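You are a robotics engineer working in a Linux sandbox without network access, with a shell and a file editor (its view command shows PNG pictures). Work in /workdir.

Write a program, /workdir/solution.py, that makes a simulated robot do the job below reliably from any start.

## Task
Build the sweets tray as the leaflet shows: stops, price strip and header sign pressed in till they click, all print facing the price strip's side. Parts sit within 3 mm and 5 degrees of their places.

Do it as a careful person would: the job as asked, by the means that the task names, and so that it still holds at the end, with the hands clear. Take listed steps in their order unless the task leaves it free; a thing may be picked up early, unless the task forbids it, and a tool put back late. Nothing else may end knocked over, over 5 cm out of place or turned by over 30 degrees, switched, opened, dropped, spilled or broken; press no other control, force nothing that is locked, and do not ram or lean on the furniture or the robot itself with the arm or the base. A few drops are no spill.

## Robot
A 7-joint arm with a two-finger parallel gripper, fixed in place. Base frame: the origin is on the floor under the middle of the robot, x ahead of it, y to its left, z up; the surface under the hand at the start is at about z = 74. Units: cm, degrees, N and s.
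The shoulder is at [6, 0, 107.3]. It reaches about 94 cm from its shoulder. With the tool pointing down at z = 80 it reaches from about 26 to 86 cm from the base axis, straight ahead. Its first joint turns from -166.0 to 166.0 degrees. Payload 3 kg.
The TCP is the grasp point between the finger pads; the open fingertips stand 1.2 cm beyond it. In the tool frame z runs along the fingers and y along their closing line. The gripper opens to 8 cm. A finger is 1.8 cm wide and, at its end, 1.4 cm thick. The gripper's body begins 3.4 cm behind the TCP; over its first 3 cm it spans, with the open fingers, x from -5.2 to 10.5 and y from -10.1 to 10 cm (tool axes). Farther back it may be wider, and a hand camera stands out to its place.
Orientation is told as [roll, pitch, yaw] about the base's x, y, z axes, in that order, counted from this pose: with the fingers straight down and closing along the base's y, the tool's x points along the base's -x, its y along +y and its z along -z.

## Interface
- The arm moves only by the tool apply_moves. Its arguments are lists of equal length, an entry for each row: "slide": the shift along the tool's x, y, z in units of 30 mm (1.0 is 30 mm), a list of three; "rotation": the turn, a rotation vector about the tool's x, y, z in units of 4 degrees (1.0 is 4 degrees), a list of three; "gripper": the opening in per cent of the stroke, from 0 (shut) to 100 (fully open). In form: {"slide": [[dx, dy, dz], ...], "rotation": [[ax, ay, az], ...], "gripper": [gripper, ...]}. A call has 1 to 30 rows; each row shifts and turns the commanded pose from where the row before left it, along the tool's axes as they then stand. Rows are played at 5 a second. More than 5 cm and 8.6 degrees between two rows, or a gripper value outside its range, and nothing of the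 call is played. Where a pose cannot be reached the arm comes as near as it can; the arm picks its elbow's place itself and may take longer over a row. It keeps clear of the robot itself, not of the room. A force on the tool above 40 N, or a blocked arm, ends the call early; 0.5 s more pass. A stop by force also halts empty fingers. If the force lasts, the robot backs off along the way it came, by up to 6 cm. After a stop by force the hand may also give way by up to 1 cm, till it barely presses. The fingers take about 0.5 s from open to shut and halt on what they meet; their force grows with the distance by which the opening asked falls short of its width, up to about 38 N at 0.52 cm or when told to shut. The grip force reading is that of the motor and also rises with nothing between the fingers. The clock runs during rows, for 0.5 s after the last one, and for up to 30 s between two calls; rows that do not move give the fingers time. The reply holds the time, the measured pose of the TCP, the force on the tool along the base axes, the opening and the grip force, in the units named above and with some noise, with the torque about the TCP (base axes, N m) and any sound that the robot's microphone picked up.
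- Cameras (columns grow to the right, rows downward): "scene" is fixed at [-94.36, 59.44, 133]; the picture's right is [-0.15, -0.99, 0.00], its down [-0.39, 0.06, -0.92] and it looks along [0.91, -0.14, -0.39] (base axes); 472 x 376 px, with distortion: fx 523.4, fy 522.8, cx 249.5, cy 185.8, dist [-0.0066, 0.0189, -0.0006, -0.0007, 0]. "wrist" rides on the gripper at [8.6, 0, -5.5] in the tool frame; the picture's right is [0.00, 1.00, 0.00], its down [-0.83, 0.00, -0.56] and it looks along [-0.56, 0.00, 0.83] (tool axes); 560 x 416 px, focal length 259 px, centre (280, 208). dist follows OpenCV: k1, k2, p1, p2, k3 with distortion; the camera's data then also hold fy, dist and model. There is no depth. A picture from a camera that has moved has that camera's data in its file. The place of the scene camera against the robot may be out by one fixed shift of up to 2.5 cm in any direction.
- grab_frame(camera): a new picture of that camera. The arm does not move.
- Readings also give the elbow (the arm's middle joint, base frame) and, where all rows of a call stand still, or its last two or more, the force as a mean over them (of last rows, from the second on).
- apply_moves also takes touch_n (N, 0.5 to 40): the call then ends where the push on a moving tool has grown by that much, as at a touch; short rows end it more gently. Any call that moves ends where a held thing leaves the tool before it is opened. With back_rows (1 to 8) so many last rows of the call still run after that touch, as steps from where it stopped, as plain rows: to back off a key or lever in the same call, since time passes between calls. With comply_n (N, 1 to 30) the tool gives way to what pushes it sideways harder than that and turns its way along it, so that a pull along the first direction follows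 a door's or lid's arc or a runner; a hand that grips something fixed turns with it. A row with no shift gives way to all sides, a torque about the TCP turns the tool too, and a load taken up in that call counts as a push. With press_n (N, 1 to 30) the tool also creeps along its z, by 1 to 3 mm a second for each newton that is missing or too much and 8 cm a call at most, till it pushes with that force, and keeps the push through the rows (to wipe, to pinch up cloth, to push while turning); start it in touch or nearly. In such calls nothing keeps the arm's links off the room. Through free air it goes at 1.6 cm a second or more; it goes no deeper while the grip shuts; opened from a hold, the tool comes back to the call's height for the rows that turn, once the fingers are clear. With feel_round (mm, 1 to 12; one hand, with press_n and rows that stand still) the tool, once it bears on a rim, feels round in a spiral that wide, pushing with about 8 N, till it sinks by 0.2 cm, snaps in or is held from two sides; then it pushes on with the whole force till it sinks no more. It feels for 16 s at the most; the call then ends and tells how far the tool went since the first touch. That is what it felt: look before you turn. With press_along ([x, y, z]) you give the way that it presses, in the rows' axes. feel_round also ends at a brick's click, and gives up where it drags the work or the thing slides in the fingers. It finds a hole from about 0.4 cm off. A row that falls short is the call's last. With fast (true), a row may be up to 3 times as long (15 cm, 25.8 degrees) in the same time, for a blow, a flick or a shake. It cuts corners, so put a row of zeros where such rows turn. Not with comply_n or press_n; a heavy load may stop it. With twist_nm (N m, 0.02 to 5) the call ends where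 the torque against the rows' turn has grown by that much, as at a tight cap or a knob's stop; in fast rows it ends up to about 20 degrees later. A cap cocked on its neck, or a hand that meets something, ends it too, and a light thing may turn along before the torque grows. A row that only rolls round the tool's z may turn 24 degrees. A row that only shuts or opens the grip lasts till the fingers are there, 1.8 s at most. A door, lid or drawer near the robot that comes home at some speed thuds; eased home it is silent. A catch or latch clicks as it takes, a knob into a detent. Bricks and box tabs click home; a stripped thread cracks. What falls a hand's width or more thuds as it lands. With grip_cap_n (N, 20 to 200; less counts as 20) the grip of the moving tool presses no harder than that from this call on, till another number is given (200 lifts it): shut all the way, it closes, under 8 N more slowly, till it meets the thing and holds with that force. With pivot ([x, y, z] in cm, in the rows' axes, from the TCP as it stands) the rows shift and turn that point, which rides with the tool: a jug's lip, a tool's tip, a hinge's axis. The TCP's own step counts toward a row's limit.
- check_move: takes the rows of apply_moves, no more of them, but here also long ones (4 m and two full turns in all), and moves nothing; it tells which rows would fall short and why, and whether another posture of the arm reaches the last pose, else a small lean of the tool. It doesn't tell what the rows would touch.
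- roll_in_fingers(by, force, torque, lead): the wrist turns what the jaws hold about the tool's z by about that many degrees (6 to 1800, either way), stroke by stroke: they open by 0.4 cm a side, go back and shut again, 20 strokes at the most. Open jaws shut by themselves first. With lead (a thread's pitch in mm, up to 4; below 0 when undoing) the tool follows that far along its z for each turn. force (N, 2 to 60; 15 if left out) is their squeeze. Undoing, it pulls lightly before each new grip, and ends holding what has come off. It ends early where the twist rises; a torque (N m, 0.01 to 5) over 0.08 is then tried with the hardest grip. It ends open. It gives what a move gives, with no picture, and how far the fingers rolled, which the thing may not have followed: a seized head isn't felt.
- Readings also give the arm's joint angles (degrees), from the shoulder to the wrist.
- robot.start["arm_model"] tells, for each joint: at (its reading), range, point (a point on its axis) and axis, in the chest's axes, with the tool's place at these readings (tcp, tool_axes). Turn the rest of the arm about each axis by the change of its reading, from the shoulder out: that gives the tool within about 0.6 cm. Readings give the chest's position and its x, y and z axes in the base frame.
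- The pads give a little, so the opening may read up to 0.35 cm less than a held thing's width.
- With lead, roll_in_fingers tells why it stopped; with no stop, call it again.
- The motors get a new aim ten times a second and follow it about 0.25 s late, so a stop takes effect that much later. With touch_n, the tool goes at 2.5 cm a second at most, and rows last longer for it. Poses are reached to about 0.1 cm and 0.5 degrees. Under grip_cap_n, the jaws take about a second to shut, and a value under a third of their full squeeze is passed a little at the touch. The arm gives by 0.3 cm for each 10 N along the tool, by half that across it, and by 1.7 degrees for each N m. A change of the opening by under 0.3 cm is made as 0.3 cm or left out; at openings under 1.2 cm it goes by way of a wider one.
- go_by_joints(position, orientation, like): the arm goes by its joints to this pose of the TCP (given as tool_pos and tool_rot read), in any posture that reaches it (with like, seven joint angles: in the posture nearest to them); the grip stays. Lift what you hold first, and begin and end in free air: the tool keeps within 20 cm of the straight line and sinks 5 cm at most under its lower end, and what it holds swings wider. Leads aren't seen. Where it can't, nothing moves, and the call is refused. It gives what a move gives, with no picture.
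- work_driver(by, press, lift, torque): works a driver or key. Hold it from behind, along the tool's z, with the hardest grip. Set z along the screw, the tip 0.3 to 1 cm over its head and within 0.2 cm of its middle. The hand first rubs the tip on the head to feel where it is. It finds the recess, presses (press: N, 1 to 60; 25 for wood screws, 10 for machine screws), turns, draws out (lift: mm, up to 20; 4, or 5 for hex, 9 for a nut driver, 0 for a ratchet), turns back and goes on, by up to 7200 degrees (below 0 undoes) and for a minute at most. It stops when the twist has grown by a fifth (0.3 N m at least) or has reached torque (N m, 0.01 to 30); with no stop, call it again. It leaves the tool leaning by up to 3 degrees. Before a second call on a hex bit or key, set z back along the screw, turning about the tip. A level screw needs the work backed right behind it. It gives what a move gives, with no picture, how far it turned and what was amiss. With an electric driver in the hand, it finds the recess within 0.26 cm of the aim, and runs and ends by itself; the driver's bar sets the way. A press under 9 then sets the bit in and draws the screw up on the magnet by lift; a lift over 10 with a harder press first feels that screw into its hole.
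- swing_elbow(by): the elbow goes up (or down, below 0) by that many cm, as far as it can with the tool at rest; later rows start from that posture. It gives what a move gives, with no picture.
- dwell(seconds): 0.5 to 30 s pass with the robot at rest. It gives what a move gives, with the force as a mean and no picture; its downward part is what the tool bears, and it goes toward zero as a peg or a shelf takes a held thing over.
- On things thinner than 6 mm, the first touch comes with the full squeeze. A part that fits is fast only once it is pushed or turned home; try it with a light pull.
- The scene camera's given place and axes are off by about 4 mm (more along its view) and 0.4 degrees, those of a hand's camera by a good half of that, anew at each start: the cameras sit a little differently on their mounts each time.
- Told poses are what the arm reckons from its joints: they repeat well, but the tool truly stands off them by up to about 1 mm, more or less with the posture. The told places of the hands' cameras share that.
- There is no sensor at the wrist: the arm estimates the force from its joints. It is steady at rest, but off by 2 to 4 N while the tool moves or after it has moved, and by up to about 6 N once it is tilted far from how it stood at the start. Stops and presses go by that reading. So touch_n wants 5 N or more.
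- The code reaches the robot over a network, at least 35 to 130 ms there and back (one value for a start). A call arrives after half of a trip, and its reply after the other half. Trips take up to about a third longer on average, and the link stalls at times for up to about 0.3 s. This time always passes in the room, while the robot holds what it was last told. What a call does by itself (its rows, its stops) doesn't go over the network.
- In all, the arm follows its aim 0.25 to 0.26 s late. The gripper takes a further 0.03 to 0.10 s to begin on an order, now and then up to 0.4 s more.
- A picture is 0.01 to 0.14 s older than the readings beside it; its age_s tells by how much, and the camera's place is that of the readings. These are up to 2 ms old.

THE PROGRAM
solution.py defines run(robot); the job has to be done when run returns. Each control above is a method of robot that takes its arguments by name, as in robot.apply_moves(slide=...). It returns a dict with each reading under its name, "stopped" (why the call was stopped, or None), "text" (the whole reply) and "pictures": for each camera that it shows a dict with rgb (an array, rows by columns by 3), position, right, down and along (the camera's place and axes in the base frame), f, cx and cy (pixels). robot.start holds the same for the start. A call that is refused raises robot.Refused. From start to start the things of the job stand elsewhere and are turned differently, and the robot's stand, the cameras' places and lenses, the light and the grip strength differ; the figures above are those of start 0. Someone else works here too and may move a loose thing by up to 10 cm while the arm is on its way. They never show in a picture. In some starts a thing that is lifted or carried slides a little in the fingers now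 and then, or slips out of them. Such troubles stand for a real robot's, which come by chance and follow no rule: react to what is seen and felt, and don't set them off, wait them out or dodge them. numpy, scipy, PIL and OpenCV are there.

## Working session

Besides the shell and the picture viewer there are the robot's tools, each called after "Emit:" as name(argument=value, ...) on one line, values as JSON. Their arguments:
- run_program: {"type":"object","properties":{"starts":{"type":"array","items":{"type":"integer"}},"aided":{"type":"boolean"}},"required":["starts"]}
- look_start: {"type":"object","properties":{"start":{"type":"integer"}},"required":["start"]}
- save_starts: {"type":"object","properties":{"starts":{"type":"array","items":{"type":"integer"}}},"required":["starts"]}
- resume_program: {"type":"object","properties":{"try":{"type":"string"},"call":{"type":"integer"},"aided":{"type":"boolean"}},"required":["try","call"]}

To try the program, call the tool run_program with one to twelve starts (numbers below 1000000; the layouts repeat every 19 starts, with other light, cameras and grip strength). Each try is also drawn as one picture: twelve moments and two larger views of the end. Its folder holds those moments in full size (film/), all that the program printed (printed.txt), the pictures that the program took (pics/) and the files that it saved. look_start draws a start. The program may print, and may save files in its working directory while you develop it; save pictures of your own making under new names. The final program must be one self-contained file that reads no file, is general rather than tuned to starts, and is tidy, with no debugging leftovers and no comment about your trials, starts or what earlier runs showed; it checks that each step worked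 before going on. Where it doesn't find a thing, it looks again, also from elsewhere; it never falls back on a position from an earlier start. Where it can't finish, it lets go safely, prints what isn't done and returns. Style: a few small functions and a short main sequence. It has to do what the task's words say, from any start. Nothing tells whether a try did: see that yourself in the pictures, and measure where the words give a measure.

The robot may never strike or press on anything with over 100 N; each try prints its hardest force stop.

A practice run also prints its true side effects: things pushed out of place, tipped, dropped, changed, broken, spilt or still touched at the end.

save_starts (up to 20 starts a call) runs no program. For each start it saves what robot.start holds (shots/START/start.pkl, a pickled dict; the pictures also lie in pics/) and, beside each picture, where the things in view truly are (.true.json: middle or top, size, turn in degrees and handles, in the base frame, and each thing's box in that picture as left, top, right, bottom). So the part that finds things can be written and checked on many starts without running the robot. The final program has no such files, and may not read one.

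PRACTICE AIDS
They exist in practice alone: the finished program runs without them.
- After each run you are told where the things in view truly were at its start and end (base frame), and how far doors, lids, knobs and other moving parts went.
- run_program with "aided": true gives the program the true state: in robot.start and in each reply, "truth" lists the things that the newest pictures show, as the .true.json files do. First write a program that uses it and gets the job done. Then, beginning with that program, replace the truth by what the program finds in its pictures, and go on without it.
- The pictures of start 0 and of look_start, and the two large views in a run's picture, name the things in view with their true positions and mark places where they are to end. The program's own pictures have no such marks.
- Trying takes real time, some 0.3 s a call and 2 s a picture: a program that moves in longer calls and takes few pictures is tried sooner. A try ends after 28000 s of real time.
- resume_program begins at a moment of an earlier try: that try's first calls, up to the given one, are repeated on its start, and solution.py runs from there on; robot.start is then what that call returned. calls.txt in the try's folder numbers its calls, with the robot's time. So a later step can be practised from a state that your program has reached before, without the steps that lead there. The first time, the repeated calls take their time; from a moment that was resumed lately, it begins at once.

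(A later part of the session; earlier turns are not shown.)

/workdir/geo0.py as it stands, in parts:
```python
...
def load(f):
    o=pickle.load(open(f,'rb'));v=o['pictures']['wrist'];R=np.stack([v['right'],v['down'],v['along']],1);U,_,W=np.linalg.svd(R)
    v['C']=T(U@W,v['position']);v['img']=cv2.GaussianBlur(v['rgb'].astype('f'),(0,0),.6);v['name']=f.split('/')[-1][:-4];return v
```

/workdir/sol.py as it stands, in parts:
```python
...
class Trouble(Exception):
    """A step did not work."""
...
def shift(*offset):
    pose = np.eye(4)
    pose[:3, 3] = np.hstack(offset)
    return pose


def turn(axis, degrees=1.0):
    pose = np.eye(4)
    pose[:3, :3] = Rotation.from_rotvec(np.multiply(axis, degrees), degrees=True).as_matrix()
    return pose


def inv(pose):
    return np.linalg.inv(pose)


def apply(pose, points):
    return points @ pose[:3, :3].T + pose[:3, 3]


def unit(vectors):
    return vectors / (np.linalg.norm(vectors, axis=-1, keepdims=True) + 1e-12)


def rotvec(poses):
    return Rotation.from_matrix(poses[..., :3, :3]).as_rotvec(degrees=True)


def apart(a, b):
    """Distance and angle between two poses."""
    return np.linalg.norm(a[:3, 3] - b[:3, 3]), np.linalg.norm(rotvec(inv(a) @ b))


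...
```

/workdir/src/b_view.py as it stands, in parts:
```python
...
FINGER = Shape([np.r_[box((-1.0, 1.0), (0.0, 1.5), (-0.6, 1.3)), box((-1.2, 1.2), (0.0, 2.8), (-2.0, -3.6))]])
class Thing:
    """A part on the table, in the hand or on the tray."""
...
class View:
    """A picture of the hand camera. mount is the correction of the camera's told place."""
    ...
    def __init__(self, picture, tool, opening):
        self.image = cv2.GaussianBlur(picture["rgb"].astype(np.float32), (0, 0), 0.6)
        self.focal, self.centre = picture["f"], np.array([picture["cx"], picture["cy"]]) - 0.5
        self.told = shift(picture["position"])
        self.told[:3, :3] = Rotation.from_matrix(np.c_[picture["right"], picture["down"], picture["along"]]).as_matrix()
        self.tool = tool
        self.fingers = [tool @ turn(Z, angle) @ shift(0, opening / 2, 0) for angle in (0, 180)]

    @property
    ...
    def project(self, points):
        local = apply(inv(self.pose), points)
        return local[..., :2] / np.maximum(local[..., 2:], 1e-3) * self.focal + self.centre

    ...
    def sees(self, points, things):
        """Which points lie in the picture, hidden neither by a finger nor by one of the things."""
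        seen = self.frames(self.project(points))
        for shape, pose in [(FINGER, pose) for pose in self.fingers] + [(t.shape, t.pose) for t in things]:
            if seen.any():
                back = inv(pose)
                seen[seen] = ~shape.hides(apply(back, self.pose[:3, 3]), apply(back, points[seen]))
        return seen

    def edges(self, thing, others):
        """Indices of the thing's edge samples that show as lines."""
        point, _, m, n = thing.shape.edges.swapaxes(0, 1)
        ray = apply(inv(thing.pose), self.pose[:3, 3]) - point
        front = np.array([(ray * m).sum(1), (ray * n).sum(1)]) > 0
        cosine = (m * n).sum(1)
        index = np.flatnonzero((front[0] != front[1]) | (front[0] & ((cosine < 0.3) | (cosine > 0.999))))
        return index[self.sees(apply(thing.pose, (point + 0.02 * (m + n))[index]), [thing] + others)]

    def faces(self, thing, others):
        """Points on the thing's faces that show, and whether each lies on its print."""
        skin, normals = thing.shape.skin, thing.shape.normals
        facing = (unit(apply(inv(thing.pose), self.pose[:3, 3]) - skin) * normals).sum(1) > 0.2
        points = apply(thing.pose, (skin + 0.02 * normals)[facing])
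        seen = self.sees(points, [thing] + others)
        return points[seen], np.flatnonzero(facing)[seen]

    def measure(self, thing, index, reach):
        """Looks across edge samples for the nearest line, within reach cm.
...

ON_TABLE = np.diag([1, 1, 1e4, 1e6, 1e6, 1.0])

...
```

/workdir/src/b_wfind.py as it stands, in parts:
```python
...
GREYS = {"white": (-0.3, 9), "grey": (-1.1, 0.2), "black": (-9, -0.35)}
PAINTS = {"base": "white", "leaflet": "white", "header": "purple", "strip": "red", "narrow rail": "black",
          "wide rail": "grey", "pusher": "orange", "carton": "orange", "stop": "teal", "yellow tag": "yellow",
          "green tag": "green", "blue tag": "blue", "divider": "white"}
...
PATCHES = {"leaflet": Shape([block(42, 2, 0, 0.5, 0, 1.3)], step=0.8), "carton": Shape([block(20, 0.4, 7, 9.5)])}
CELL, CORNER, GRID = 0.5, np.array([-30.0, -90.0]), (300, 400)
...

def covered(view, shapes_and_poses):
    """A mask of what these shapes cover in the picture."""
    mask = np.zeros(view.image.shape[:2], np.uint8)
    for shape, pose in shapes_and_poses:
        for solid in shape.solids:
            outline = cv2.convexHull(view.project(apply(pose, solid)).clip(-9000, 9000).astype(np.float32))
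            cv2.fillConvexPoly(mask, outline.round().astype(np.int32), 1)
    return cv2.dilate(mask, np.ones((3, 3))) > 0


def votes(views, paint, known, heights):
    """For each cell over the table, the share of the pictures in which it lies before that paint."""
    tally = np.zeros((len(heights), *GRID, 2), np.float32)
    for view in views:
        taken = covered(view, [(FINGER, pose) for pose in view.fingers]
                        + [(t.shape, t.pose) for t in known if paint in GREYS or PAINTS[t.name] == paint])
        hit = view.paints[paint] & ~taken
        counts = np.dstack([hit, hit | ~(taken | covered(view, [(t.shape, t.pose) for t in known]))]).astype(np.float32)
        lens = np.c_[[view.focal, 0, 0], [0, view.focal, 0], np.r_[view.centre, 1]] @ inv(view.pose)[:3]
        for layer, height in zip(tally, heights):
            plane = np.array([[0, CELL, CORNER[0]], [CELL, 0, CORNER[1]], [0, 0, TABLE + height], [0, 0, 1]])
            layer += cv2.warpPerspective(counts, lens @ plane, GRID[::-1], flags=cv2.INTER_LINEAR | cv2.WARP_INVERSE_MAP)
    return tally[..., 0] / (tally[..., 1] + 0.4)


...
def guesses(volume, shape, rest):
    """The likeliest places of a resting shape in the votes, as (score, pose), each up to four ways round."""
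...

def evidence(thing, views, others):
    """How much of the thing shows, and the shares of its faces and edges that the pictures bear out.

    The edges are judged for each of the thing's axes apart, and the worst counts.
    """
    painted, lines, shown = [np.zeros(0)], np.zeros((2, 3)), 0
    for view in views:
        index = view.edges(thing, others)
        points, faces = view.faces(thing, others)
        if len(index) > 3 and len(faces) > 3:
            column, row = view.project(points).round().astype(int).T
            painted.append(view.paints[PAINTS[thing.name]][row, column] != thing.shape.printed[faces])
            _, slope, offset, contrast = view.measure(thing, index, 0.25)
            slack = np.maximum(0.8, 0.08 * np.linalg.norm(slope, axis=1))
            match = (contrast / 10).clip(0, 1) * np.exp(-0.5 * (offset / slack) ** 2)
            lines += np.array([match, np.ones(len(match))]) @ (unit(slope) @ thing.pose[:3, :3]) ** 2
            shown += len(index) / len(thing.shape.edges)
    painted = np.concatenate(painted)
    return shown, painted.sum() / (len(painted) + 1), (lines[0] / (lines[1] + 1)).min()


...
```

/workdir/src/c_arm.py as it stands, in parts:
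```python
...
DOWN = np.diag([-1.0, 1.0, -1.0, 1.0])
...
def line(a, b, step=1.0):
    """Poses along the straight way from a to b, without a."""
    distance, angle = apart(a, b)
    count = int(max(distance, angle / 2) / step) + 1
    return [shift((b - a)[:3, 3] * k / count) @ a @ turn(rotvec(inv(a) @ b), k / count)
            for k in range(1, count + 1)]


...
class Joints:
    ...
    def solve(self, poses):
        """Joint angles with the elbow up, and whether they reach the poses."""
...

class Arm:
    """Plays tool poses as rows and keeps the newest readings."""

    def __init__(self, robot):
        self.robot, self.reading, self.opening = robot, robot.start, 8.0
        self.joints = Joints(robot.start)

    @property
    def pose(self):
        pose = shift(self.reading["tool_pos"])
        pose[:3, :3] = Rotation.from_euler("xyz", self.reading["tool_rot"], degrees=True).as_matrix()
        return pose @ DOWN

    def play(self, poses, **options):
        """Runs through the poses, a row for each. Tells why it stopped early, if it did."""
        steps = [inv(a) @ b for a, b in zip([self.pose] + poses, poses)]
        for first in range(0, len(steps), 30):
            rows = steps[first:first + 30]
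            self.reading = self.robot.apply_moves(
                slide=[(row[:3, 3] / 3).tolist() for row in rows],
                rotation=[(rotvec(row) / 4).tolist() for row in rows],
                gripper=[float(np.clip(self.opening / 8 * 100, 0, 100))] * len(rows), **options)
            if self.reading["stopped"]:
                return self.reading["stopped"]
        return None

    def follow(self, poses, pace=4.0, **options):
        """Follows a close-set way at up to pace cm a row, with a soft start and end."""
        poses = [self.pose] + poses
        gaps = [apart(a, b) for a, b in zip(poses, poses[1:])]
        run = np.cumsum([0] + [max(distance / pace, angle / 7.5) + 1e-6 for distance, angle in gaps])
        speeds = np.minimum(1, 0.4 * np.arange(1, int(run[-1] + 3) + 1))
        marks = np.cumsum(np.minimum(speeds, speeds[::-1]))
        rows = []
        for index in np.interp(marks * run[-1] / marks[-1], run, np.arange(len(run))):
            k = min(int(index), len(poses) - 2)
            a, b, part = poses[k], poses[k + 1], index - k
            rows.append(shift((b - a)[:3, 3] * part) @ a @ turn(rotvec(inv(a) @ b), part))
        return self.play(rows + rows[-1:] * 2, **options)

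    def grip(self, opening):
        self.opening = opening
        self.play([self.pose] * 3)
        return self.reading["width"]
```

View /workdir/start0/pics/000_scene.png

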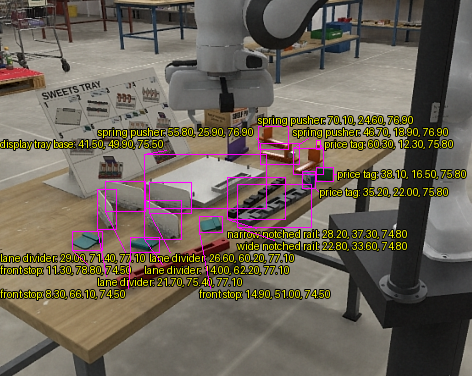

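View /workdir/v/a.png

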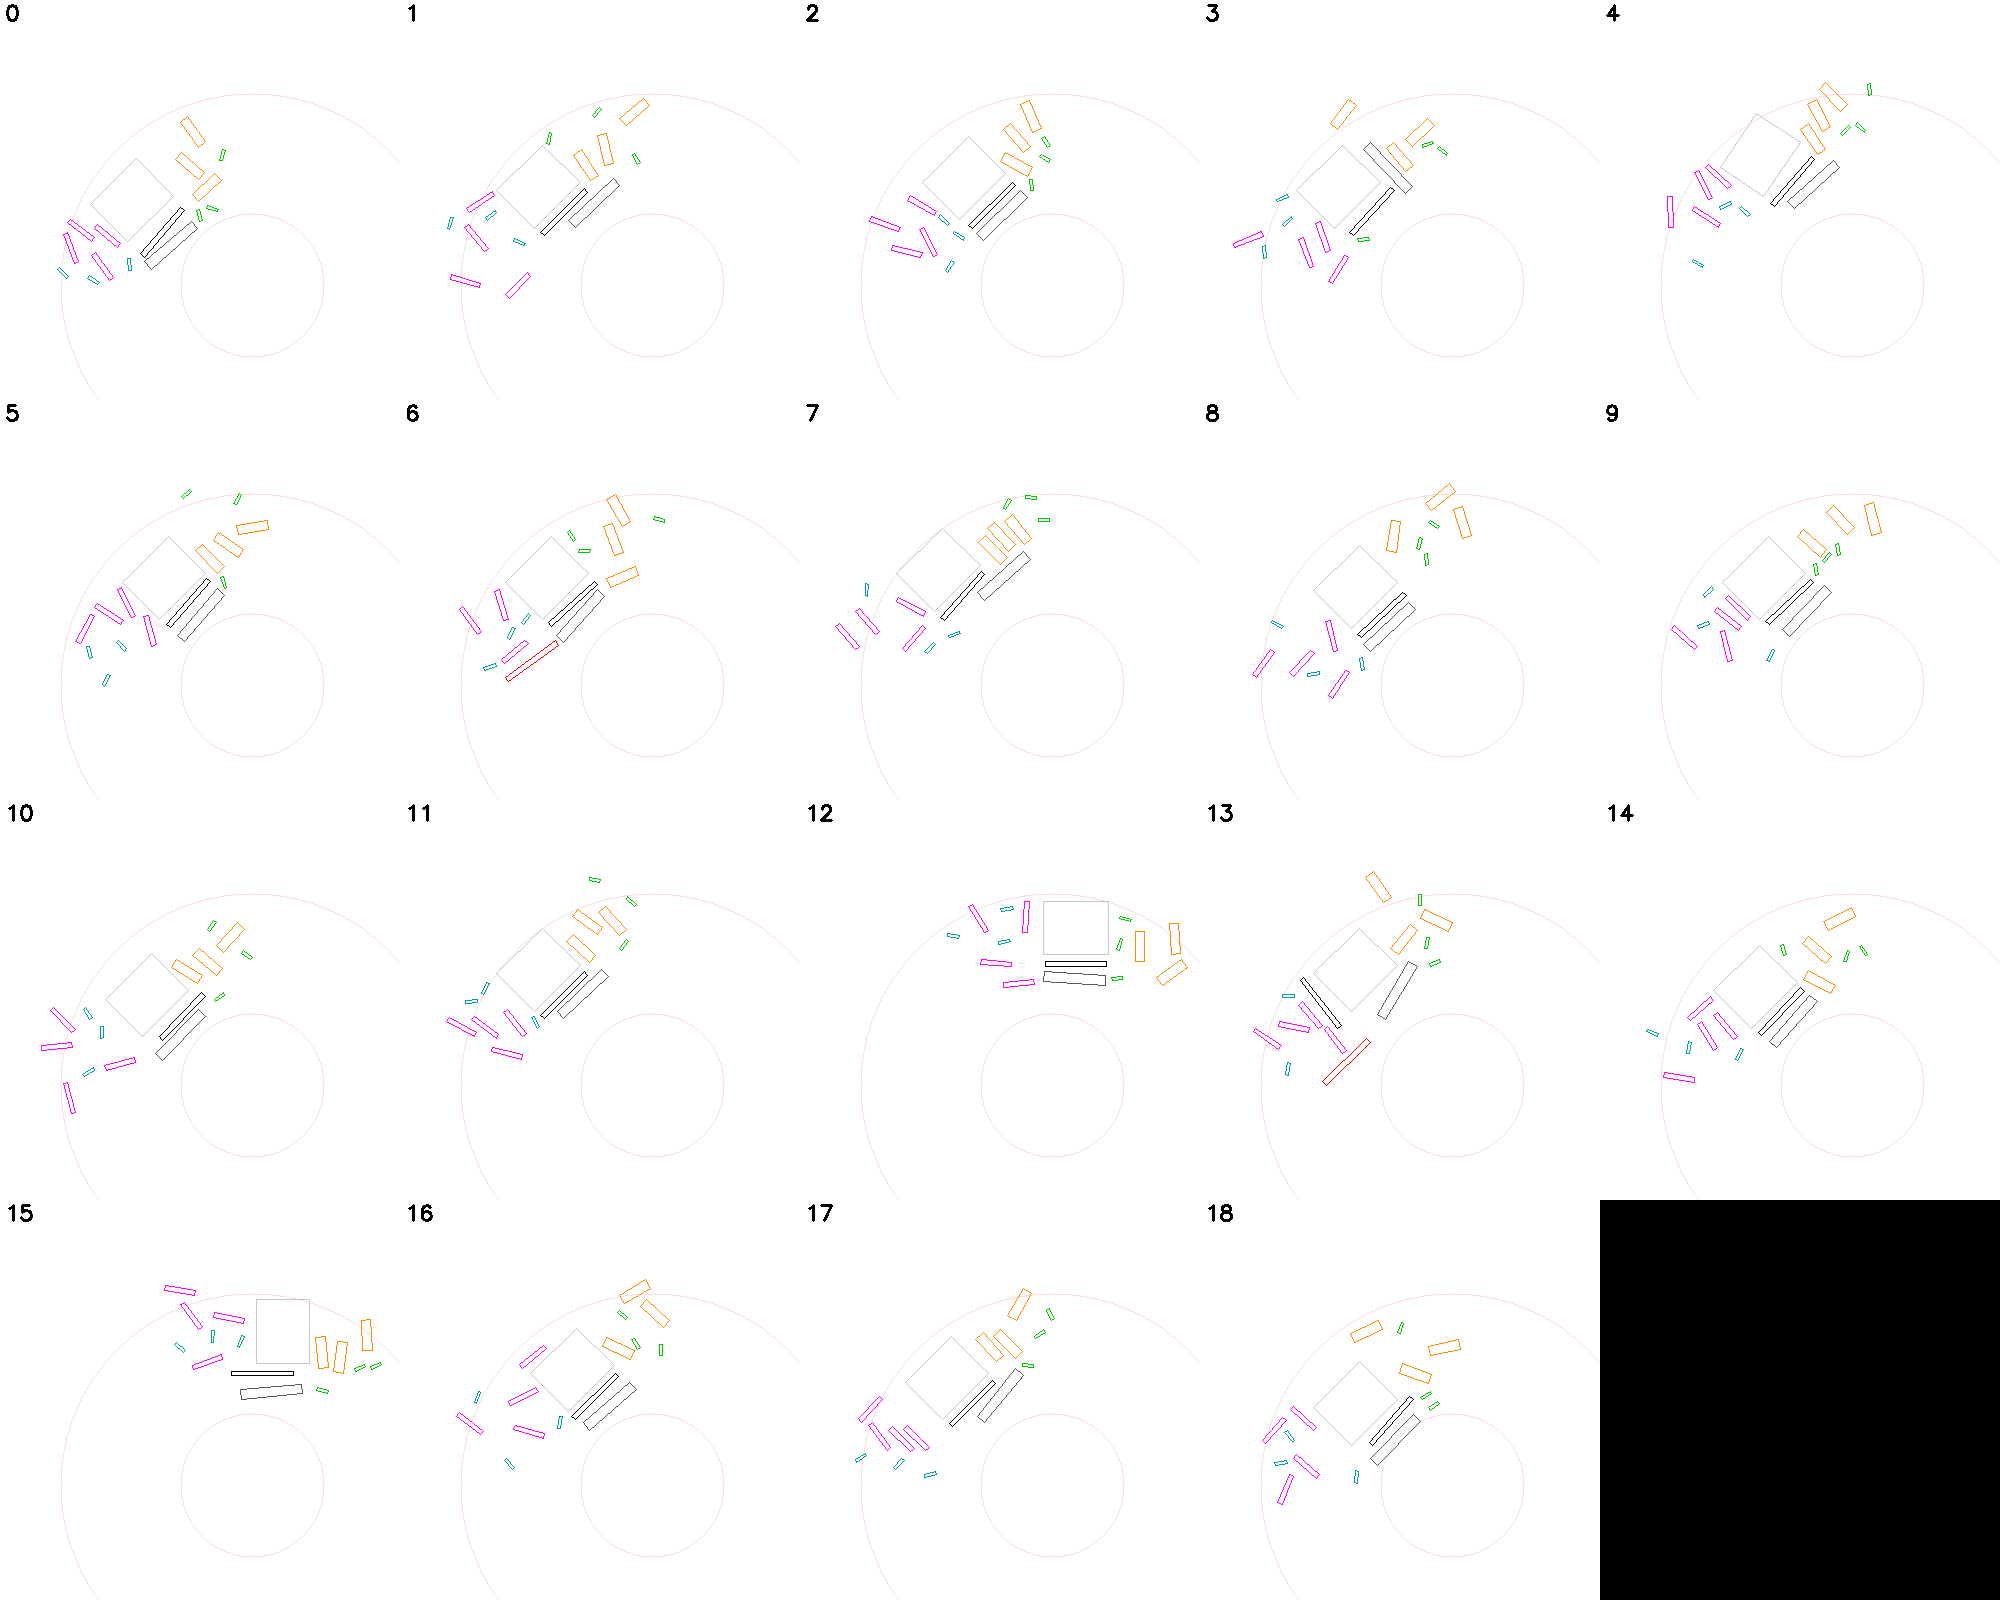

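```bash
cd /workdir; mkdir -p old; cp -r src old/src1; python - <<'EOF'
import re
p='src/b_view.py'; s=open(p).read()
s=s[:s.index('ON_TABLE = np.diag')]
s=s.replace('''        self.tool = tool
        self.fingers = [tool @ turn(Z, angle) @ shift(0, opening / 2, 0) for angle in (0, 180)]
''','''        self.hand = [(FINGER, tool @ turn(Z, angle) @ shift(0, opening / 2, 0)) for angle in (0, 180)]
        self.paints = {}
''')
s=s.replace("for shape, pose in [(FINGER, pose) for pose in self.fingers] + [(t.shape, t.pose) for t in things]:","for shape, pose in self.hand + [(t.shape, t.pose) for t in things]:")
s=s.replace('"""Points on the thing\'s faces that show, and whether each lies on its print."""','"""The points of the thing\'s skin that show, and their indices."""')
s=s.replace('''    def edges(self, thing, others):''','''    def covered(self, things, hand=False):
        """A mask of what these things, and perhaps the hand, cover in the picture."""
        mask = np.zeros(self.image.shape[:2], np.uint8)
        for shape, pose in [(t.shape, t.pose) for t in things] + self.hand * hand:
            for solid in shape.solids:
                points = apply(pose, solid)
                depth = apply(inv(self.pose), points)[:, 2:] - 1
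                front = depth[:, 0] > 0
                if front.any():
                    a, b, da, db = points[front, None], points[~front], depth[front, None], depth[~front]
                    points = np.r_[points[front], (a + (b - a) * da / (da - db)).reshape(-1, 3)]
                    cv2.fillConvexPoly(mask, cv2.convexHull(self.project(points).round().astype(np.int32)), 1)
        return cv2.dilate(mask, np.ones((3, 3))) > 0

    def edges(self, thing, others):''')
s+='''# How far a thing may give in a fit: along x, y, z (cm) and about them (degrees).
ON_TABLE = (1, 1, 0.01, 0.05, 0.05, 30)
IN_HAND = (0.3, 0.02, 0.3, 0.3, 5, 0.3)
FREE = (0.5, 0.5, 0.5, 10, 10, 10)
ON_MOUNT = (0.5, 0.5, 0.5, 1, 1, 1)


def body(things, give=ON_TABLE, frame=None):
    """Things that move as one in a fit, the frame in which they do, and how far they may."""
    return things, shift(things[0].middle) if frame is None else frame, give


def align(bodies, views, scene, reaches, calibrate=False):
    """Moves the bodies (and, to calibrate, the camera on its mount) till their edges lie on the pictures' lines."""
    gives = np.array([give for _, _, give in bodies] + [ON_MOUNT if calibrate else [1e-6] * 6])
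    prior = np.diag(np.c_[gives[:, :3], np.radians(gives[:, 3:])].ravel() ** -2)
    moved = np.zeros(gives.size)
    for count, reach in enumerate(reaches):
        if count % 3 == 0:
            shown = [(k, thing, view, view.edges(thing, scene))
                     for k, (things, _, _) in enumerate(bodies) for thing in things for view in views]
        normal, pull = prior.copy(), -prior @ moved
        for k, thing, view, index in shown:
            if len(index) > 3:
                points, slope, offset, contrast = view.measure(thing, index, reach)
                rows = np.hstack([sign * motion @ frame[:3, :3] for sign, frame in ((1, bodies[k][1]), (-1, view.pose))
                                  for motion in (slope, np.cross(points - frame[:3, 3], slope))])
                scale = np.maximum(0.6, 0.5 * reach * np.linalg.norm(slope, axis=1))
                weights = (contrast / 15).clip(0, 1) ** 2 / (1 + (offset / scale) ** 2) / 4
                columns = np.r_[6 * k:6 * k + 6, -6:0]
                normal[np.ix_(columns, columns)] += (rows.T * weights) @ rows
                pull[columns] += (rows.T * weights) @ offset
        step = np.linalg.solve(normal, pull)
        moved += step
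        changes = [shift(change[:3]) @ turn(np.degrees(change[3:])) for change in step.reshape(-1, 6)]
        for (things, frame, _), change in zip(bodies, changes):
            for thing in things:
                thing.pose = frame @ change @ inv(frame) @ thing.pose
        View.mount = View.mount @ changes[-1]
'''
s=s.replace("def edges(self, thing, others):","def edges(self, thing, scene):").replace("def faces(self, thing, others):","def faces(self, thing, scene):")
s=s.replace("[thing] + others)]","{thing, *scene})]").replace("self.sees(points, [thing] + others)","self.sees(points, {thing, *scene})")
open(p,'w').write(s)

p='src/b_wfind.py'; s=open(p).read()
a=s.index('def covered('); b=s.index('def votes(')
s=s[:a]+s[b:]
s=s.replace('''        taken = covered(view, [(FINGER, pose) for pose in view.fingers]
                        + [(t.shape, t.pose) for t in known if paint in GREYS or PAINTS[t.name] == paint])
''','''        taken = view.covered([t for t in known if paint in GREYS or PAINTS[t.name] == paint], hand=True)
''').replace("covered(view, [(t.shape, t.pose) for t in known])","view.covered(known)")
s=s[:s.index('def evidence(')]+'''def evidence(things, views, scene):
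    """The shares of the things' faces and edges that the pictures bear out.

    The edges are judged for each of the first thing's axes apart, and the worst counts.
    """
    painted, lines = [np.zeros(0)], np.zeros((2, 3))
    for view, thing in itertools.product(views, things):
        index = view.edges(thing, scene)
        points, faces = view.faces(thing, scene)
        if len(index) > 3 and len(faces) > 3:
            column, row = view.project(points).round().astype(int).T
            painted.append(view.paints[PAINTS[thing.name]][row, column] != thing.shape.printed[faces])
            _, slope, offset, contrast = view.measure(thing, index, 0.25)
            slack = np.maximum(0.8, 0.08 * np.linalg.norm(slope, axis=1))
            match = (contrast / 10).clip(0, 1) * np.exp(-0.5 * (offset / slack) ** 2)
            lines += np.array([match, np.ones(len(match))]) @ (unit(slope) @ things[0].pose[:3, :3]) ** 2
    painted = np.concatenate(painted)
    return painted.sum() / (len(painted) + 1), ((lines[0] + lines[0].sum() / (lines[1].sum() + 1)) / (lines[1] + 1)).min()


def stands_out(thing, views, scene):
    """The share of the pixels round the thing that are not of its paint."""
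    rim = []
    for view in views:
        inner = cv2.dilate(view.covered([thing]).astype(np.uint8), np.ones((3, 3)))
        ring = (cv2.dilate(inner, np.ones((7, 7))) > inner) & ~view.covered(scene, hand=True)
        rim.append(~view.paints[PAINTS[thing.name]][ring])
    return np.concatenate(rim + [[False]]).mean()


def showing(thing, view, scene):
    """How well a picture shows the thing: the share of it in plain sight, less with distance."""
    return len(view.edges(thing, scene)) / len(thing.shape.edges) * 30 / max(20, np.linalg.norm(view.pose[:3, 3] - thing.middle))


def detect(name, views, known, area, rests):
    """Looks in an area for a thing of that name that is not among the known ones."""
    patch = PATCHES.get(name, Thing(name, None).shape)
    top = max(apply(rest, patch.corners)[:, 2].max() for rest in rests)
    volume = votes(views, PAINTS[name], known, np.arange(CELL / 2, top + 1, CELL))
    volume = np.concatenate([volume * area, volume.min(0, keepdims=True)])
    found = sorted((guess for rest in rests for guess in guesses(volume, patch, rest)), key=lambda guess: -guess[0])
    best, best_score = None, 0
    for pose in [pose for score, pose in found[:24] if score > 0.75 * found[0][0]]:
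        thing = Thing(name, pose)
        near = sorted(views, key=lambda view: -showing(thing, view, known))[:5]
        align([body([thing])], near, known, np.array([0.9, 0.7, 0.5, 0.4, 0.3, 0.2]) * (2 if name in PATCHES else 1))
        paint, edges = evidence([thing], near, known)
        score = paint + edges + stands_out(thing, near, known)
        if score > best_score and (name in PATCHES or paint > 0.55 and edges > 0.22):
            best, best_score = thing, score
    return best
'''
open(p,'w').write(s)

p='src/c_arm.py'; s=open(p).read()
s=s[:s.index('class Arm:')]+'''class Arm:
    """Plays tool poses as rows and keeps the newest readings."""

    def __init__(self, robot):
        self.robot, self.reading, self.opening, self.clicks = robot, robot.start, 8.0, 0

    @property
    def pose(self):
        pose = shift(self.reading["tool_pos"])
        pose[:3, :3] = Rotation.from_euler("xyz", self.reading["tool_rot"], degrees=True).as_matrix()
        return pose @ DOWN

    @property
    def width(self):
        return self.reading["width"]

    def play(self, poses, **options):
        """Runs through the poses, a row for each. Tells why it stopped early, if it did."""
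        steps = [inv(a) @ b for a, b in zip([self.pose] + poses, poses)]
        for first in range(0, len(steps), 30):
            rows = steps[first:first + 30]
            self.reading = self.robot.apply_moves(
                slide=[(row[:3, 3] / 3).tolist() for row in rows],
                rotation=[(rotvec(row) / 4).tolist() for row in rows],
                gripper=[float(np.clip(self.opening / 8 * 100, 0, 100))] * len(rows), **options)
            self.clicks += "click" in self.reading["text"]
            if self.reading["stopped"]:
                return self.reading["stopped"]
        return None

    def follow(self, poses, pace=4.0, **options):
        """Follows a close-set way at up to pace cm a row, with a soft start and end."""
        poses = [self.pose] + poses
        gaps = [apart(a, b) for a, b in zip(poses, poses[1:])]
        run = np.cumsum([0] + [max(distance / pace, angle / 7.5) + 1e-6 for distance, angle in gaps])
        speeds = np.minimum(1, 0.4 * np.arange(1, int(run[-1] + 3) + 1))
        marks = np.cumsum(np.minimum(speeds, speeds[::-1]))
        rows = []
        for index in np.interp(marks * run[-1] / marks[-1], run, np.arange(len(run))):
            k = min(int(index), len(poses) - 2)
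            a, b, part = poses[k], poses[k + 1], index - k
            rows.append(shift((b - a)[:3, 3] * part) @ a @ turn(rotvec(inv(a) @ b), part))
        return self.play(rows + rows[-1:] * 2, **options)

    def go(self, goal, pace=1.5, **options):
        """Goes straight to the goal. Tells why it stopped early, if it did."""
        return self.follow(line(self.pose, goal), pace, **options)

    def lift(self, height, pace=1.0, **options):
        return self.go(shift(0, 0, height) @ self.pose, pace, **options)

    def settle(self, goal):
        """Takes out what is left of the way to a goal in free air."""
        for _ in range(3):
            distance, angle = apart(self.pose, goal)
            if distance > 0.03 or angle > 0.15:
                self.go(goal)
        if np.greater(apart(self.pose, goal), (0.3, 1.5)).any():
            raise Trouble("the arm did not get to its pose")

    def grip(self, opening):
        self.opening = opening
        self.play([self.pose] * 4)

    def raise_elbow(self):
        """Undoes the sideways drift of the elbow."""
        if abs(self.reading["joint angles"][2]) > 15:
            self.reading = self.robot.swing_elbow(by=20)
'''
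open(p,'w').write(s)
EOF
python - <<'EOF'
import pickle
st=pickle.load(open('/workdir/shots/1/start.pkl','rb'))
for k,v in st.items():
    if k not in('pictures',): print(k,':',str(v)[:400])
print({k:(v if k!='rgb' else 0) for k,v in st['pictures']['wrist'].items()})
for s in range(19):
    st=pickle.load(open(f'/workdir/shots/{s}/start.pkl','rb'));print(s,st['tool_pos'],st['tool_rot'],st['joint angles'])
EOF
```

```text
stopped : None
text : t: 0.0
tool_pos: [52.76, 1.21, 99.18]
tool_rot: [0.0, 0.0, 0.0]
contact_force: [0.0, 0.0, 0.0]
moment: [0.0, 0.0, 0.0]
width: 7.99
grip_force: 0.2
joint angles: [1.0, -7.5, 0.4, 139.9, 0.1, 47.5, 1.4]
elbow: [10.09, 0.11, 139.71]
chest position: [0.01, -0.02, 107.29]
chest axes: [[1.0, 0.0004, 0.0], [-0.0004, 1.0, 0.0], [0.0, 0.0, 1.0]]
t : 0.0
tool_pos : [52.76, 1.21, 99.18]
tool_rot : [0.0, 0.0, 0.0]
contact_force : [0.0, 0.0, 0.0]
moment : [0.0, 0.0, 0.0]
width : 7.99
grip_force : 0.2
joint angles : [1.0, -7.5, 0.4, 139.9, 0.1, 47.5, 1.4]
elbow : [10.09, 0.11, 139.71]
chest position : [0.01, -0.02, 107.29]
chest axes : [[1.0, 0.0004, 0.0], [-0.0004, 1.0, 0.0], [0.0, 0.0, 1.0]]
arm_model : {'at': [1.03, -7.46, 0.42, 139.95, 0.08, 47.49, 1.39], 'range': [[-164.0, 164.0], [-99.0, 99.0], [-164.0, 164.0], [6.0, 174.0], [-164.0, 164.0], [-33.0, 179.0], [-209.0, 119.0]], 'point': [[6.0, 0.0, 0.0], [6.0, 0.0, 0.0], [1.9, -0.07, 31.33], [10.08, 0.13, 32.4], [43.95, 0.97, 12.55], [43.95, 0.97, 12.55], [52.76, 1.19, 1.85]], 'axis': [[0.0, 0.0, 1.0], [-0.018, 0.9998, 0.0], [-0.1298, -0.0023, 0
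{'position': array([ 44.14,   1.18, 104.69]), 'right': array([-0.0017,  1.    , -0.001 ]), 'down': array([0.8263, 0.0019, 0.5632]), 'along': array([ 5.632e-01,  1.000e-04, -8.263e-01]), 'f': 258.7, 'cx': 280.0, 'cy': 208.0, 'age_s': 0.093, 'rgb': 0}
0 [4.04, 48.86, 102.19] [-0.1, 0.1, -0.1] [63.6, -7.4, 28.2, 133.9, 4.6, 52.9, 89.0]
1 [52.76, 1.21, 99.18] [0.0, 0.0, 0.0] [1.0, -7.5, 0.4, 139.9, 0.1, 47.5, 1.4]
2 [10.08, 51.65, 102.54] [0.2, 0.1, 0.1] [83.8, -2.1, 1.6, 128.2, 0.2, 53.7, 85.3]
3 [38.98, 12.91, 105.51] [0.1, 0.1, 0.0] [25.9, -34.0, -4.4, 153.7, -2.7, 60.3, 23.7]
4 [22.2, 48.25, 108.92] [0.0, -0.1, 0.0] [70.2, -7.4, 1.2, 124.4, 0.1, 63.0, 71.3]
5 [35.14, 33.45, 107.92] [0.0, 0.0, 0.0] [48.9, -18.3, 0.1, 137.0, 0.0, 61.2, 48.9]
6 [43.35, 35.42, 99.17] [0.0, 0.0, 0.0] [42.8, 0.1, 0.7, 131.0, 0.0, 49.0, 43.5]
7 [25.7, 44.59, 100.75] [0.0, 0.0, 0.0] [64.4, -5.7, 1.8, 135.2, 0.2, 50.4, 65.9]
8 [47.5, 20.34, 104.55] [0.0, 0.0, 0.0] [25.8, -12.9, 0.3, 137.0, 0.1, 55.9, 26.0]
9 [38.25, 29.9, 100.51] [0.0, -0.1, 0.0] [41.8, -13.5, 1.0, 144.2, 0.3, 49.2, 42.6]
10 [-1.15, 46.99, 105.42] [0.1, 0.1, 0.0] [52.4, -15.9, 44.2, 133.6, 13.0, 58.5, 88.6]
11 [10.21, 52.92, 102.0] [0.2, 0.1, 0.1] [85.5, 0.3, -0.1, 126.2, 0.1, 53.4, 85.2]
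12 [40.43, 20.68, 105.26] [0.0, -0.1, 0.0] [30.7, -24.4, 0.2, 146.6, 0.1, 57.7, 31.0]
13 [40.09, -4.31, 101.44] [0.0, 0.0, 0.0] [-6.4, -32.9, -0.8, 159.3, -0.5, 53.5, -6.8]
14 [38.46, 40.71, 105.4] [0.1, 0.0, -0.1] [51.2, -3.6, 0.2, 125.4, 0.1, 58.0, 51.4]
15 [39.61, 3.34, 103.74] [0.0, 0.0, -0.1] [8.0, -36.2, -2.4, 158.0, -1.6, 58.2, 7.1]
16 [48.47, -1.98, 105.84] [0.0, 0.0, 0.0] [-0.9, -20.4, -1.7, 142.2, -0.7, 58.2, -2.1]
17 [40.23, -4.86, 107.64] [0.0, -0.1, 0.0] [-7.0, -37.0, -1.1, 152.7, -0.7, 64.3, -7.5]
18 [36.1, 38.71, 107.15] [0.0, 0.0, 0.0] [51.9, -9.6, 0.3, 129.5, 0.0, 60.1, 52.1]
```

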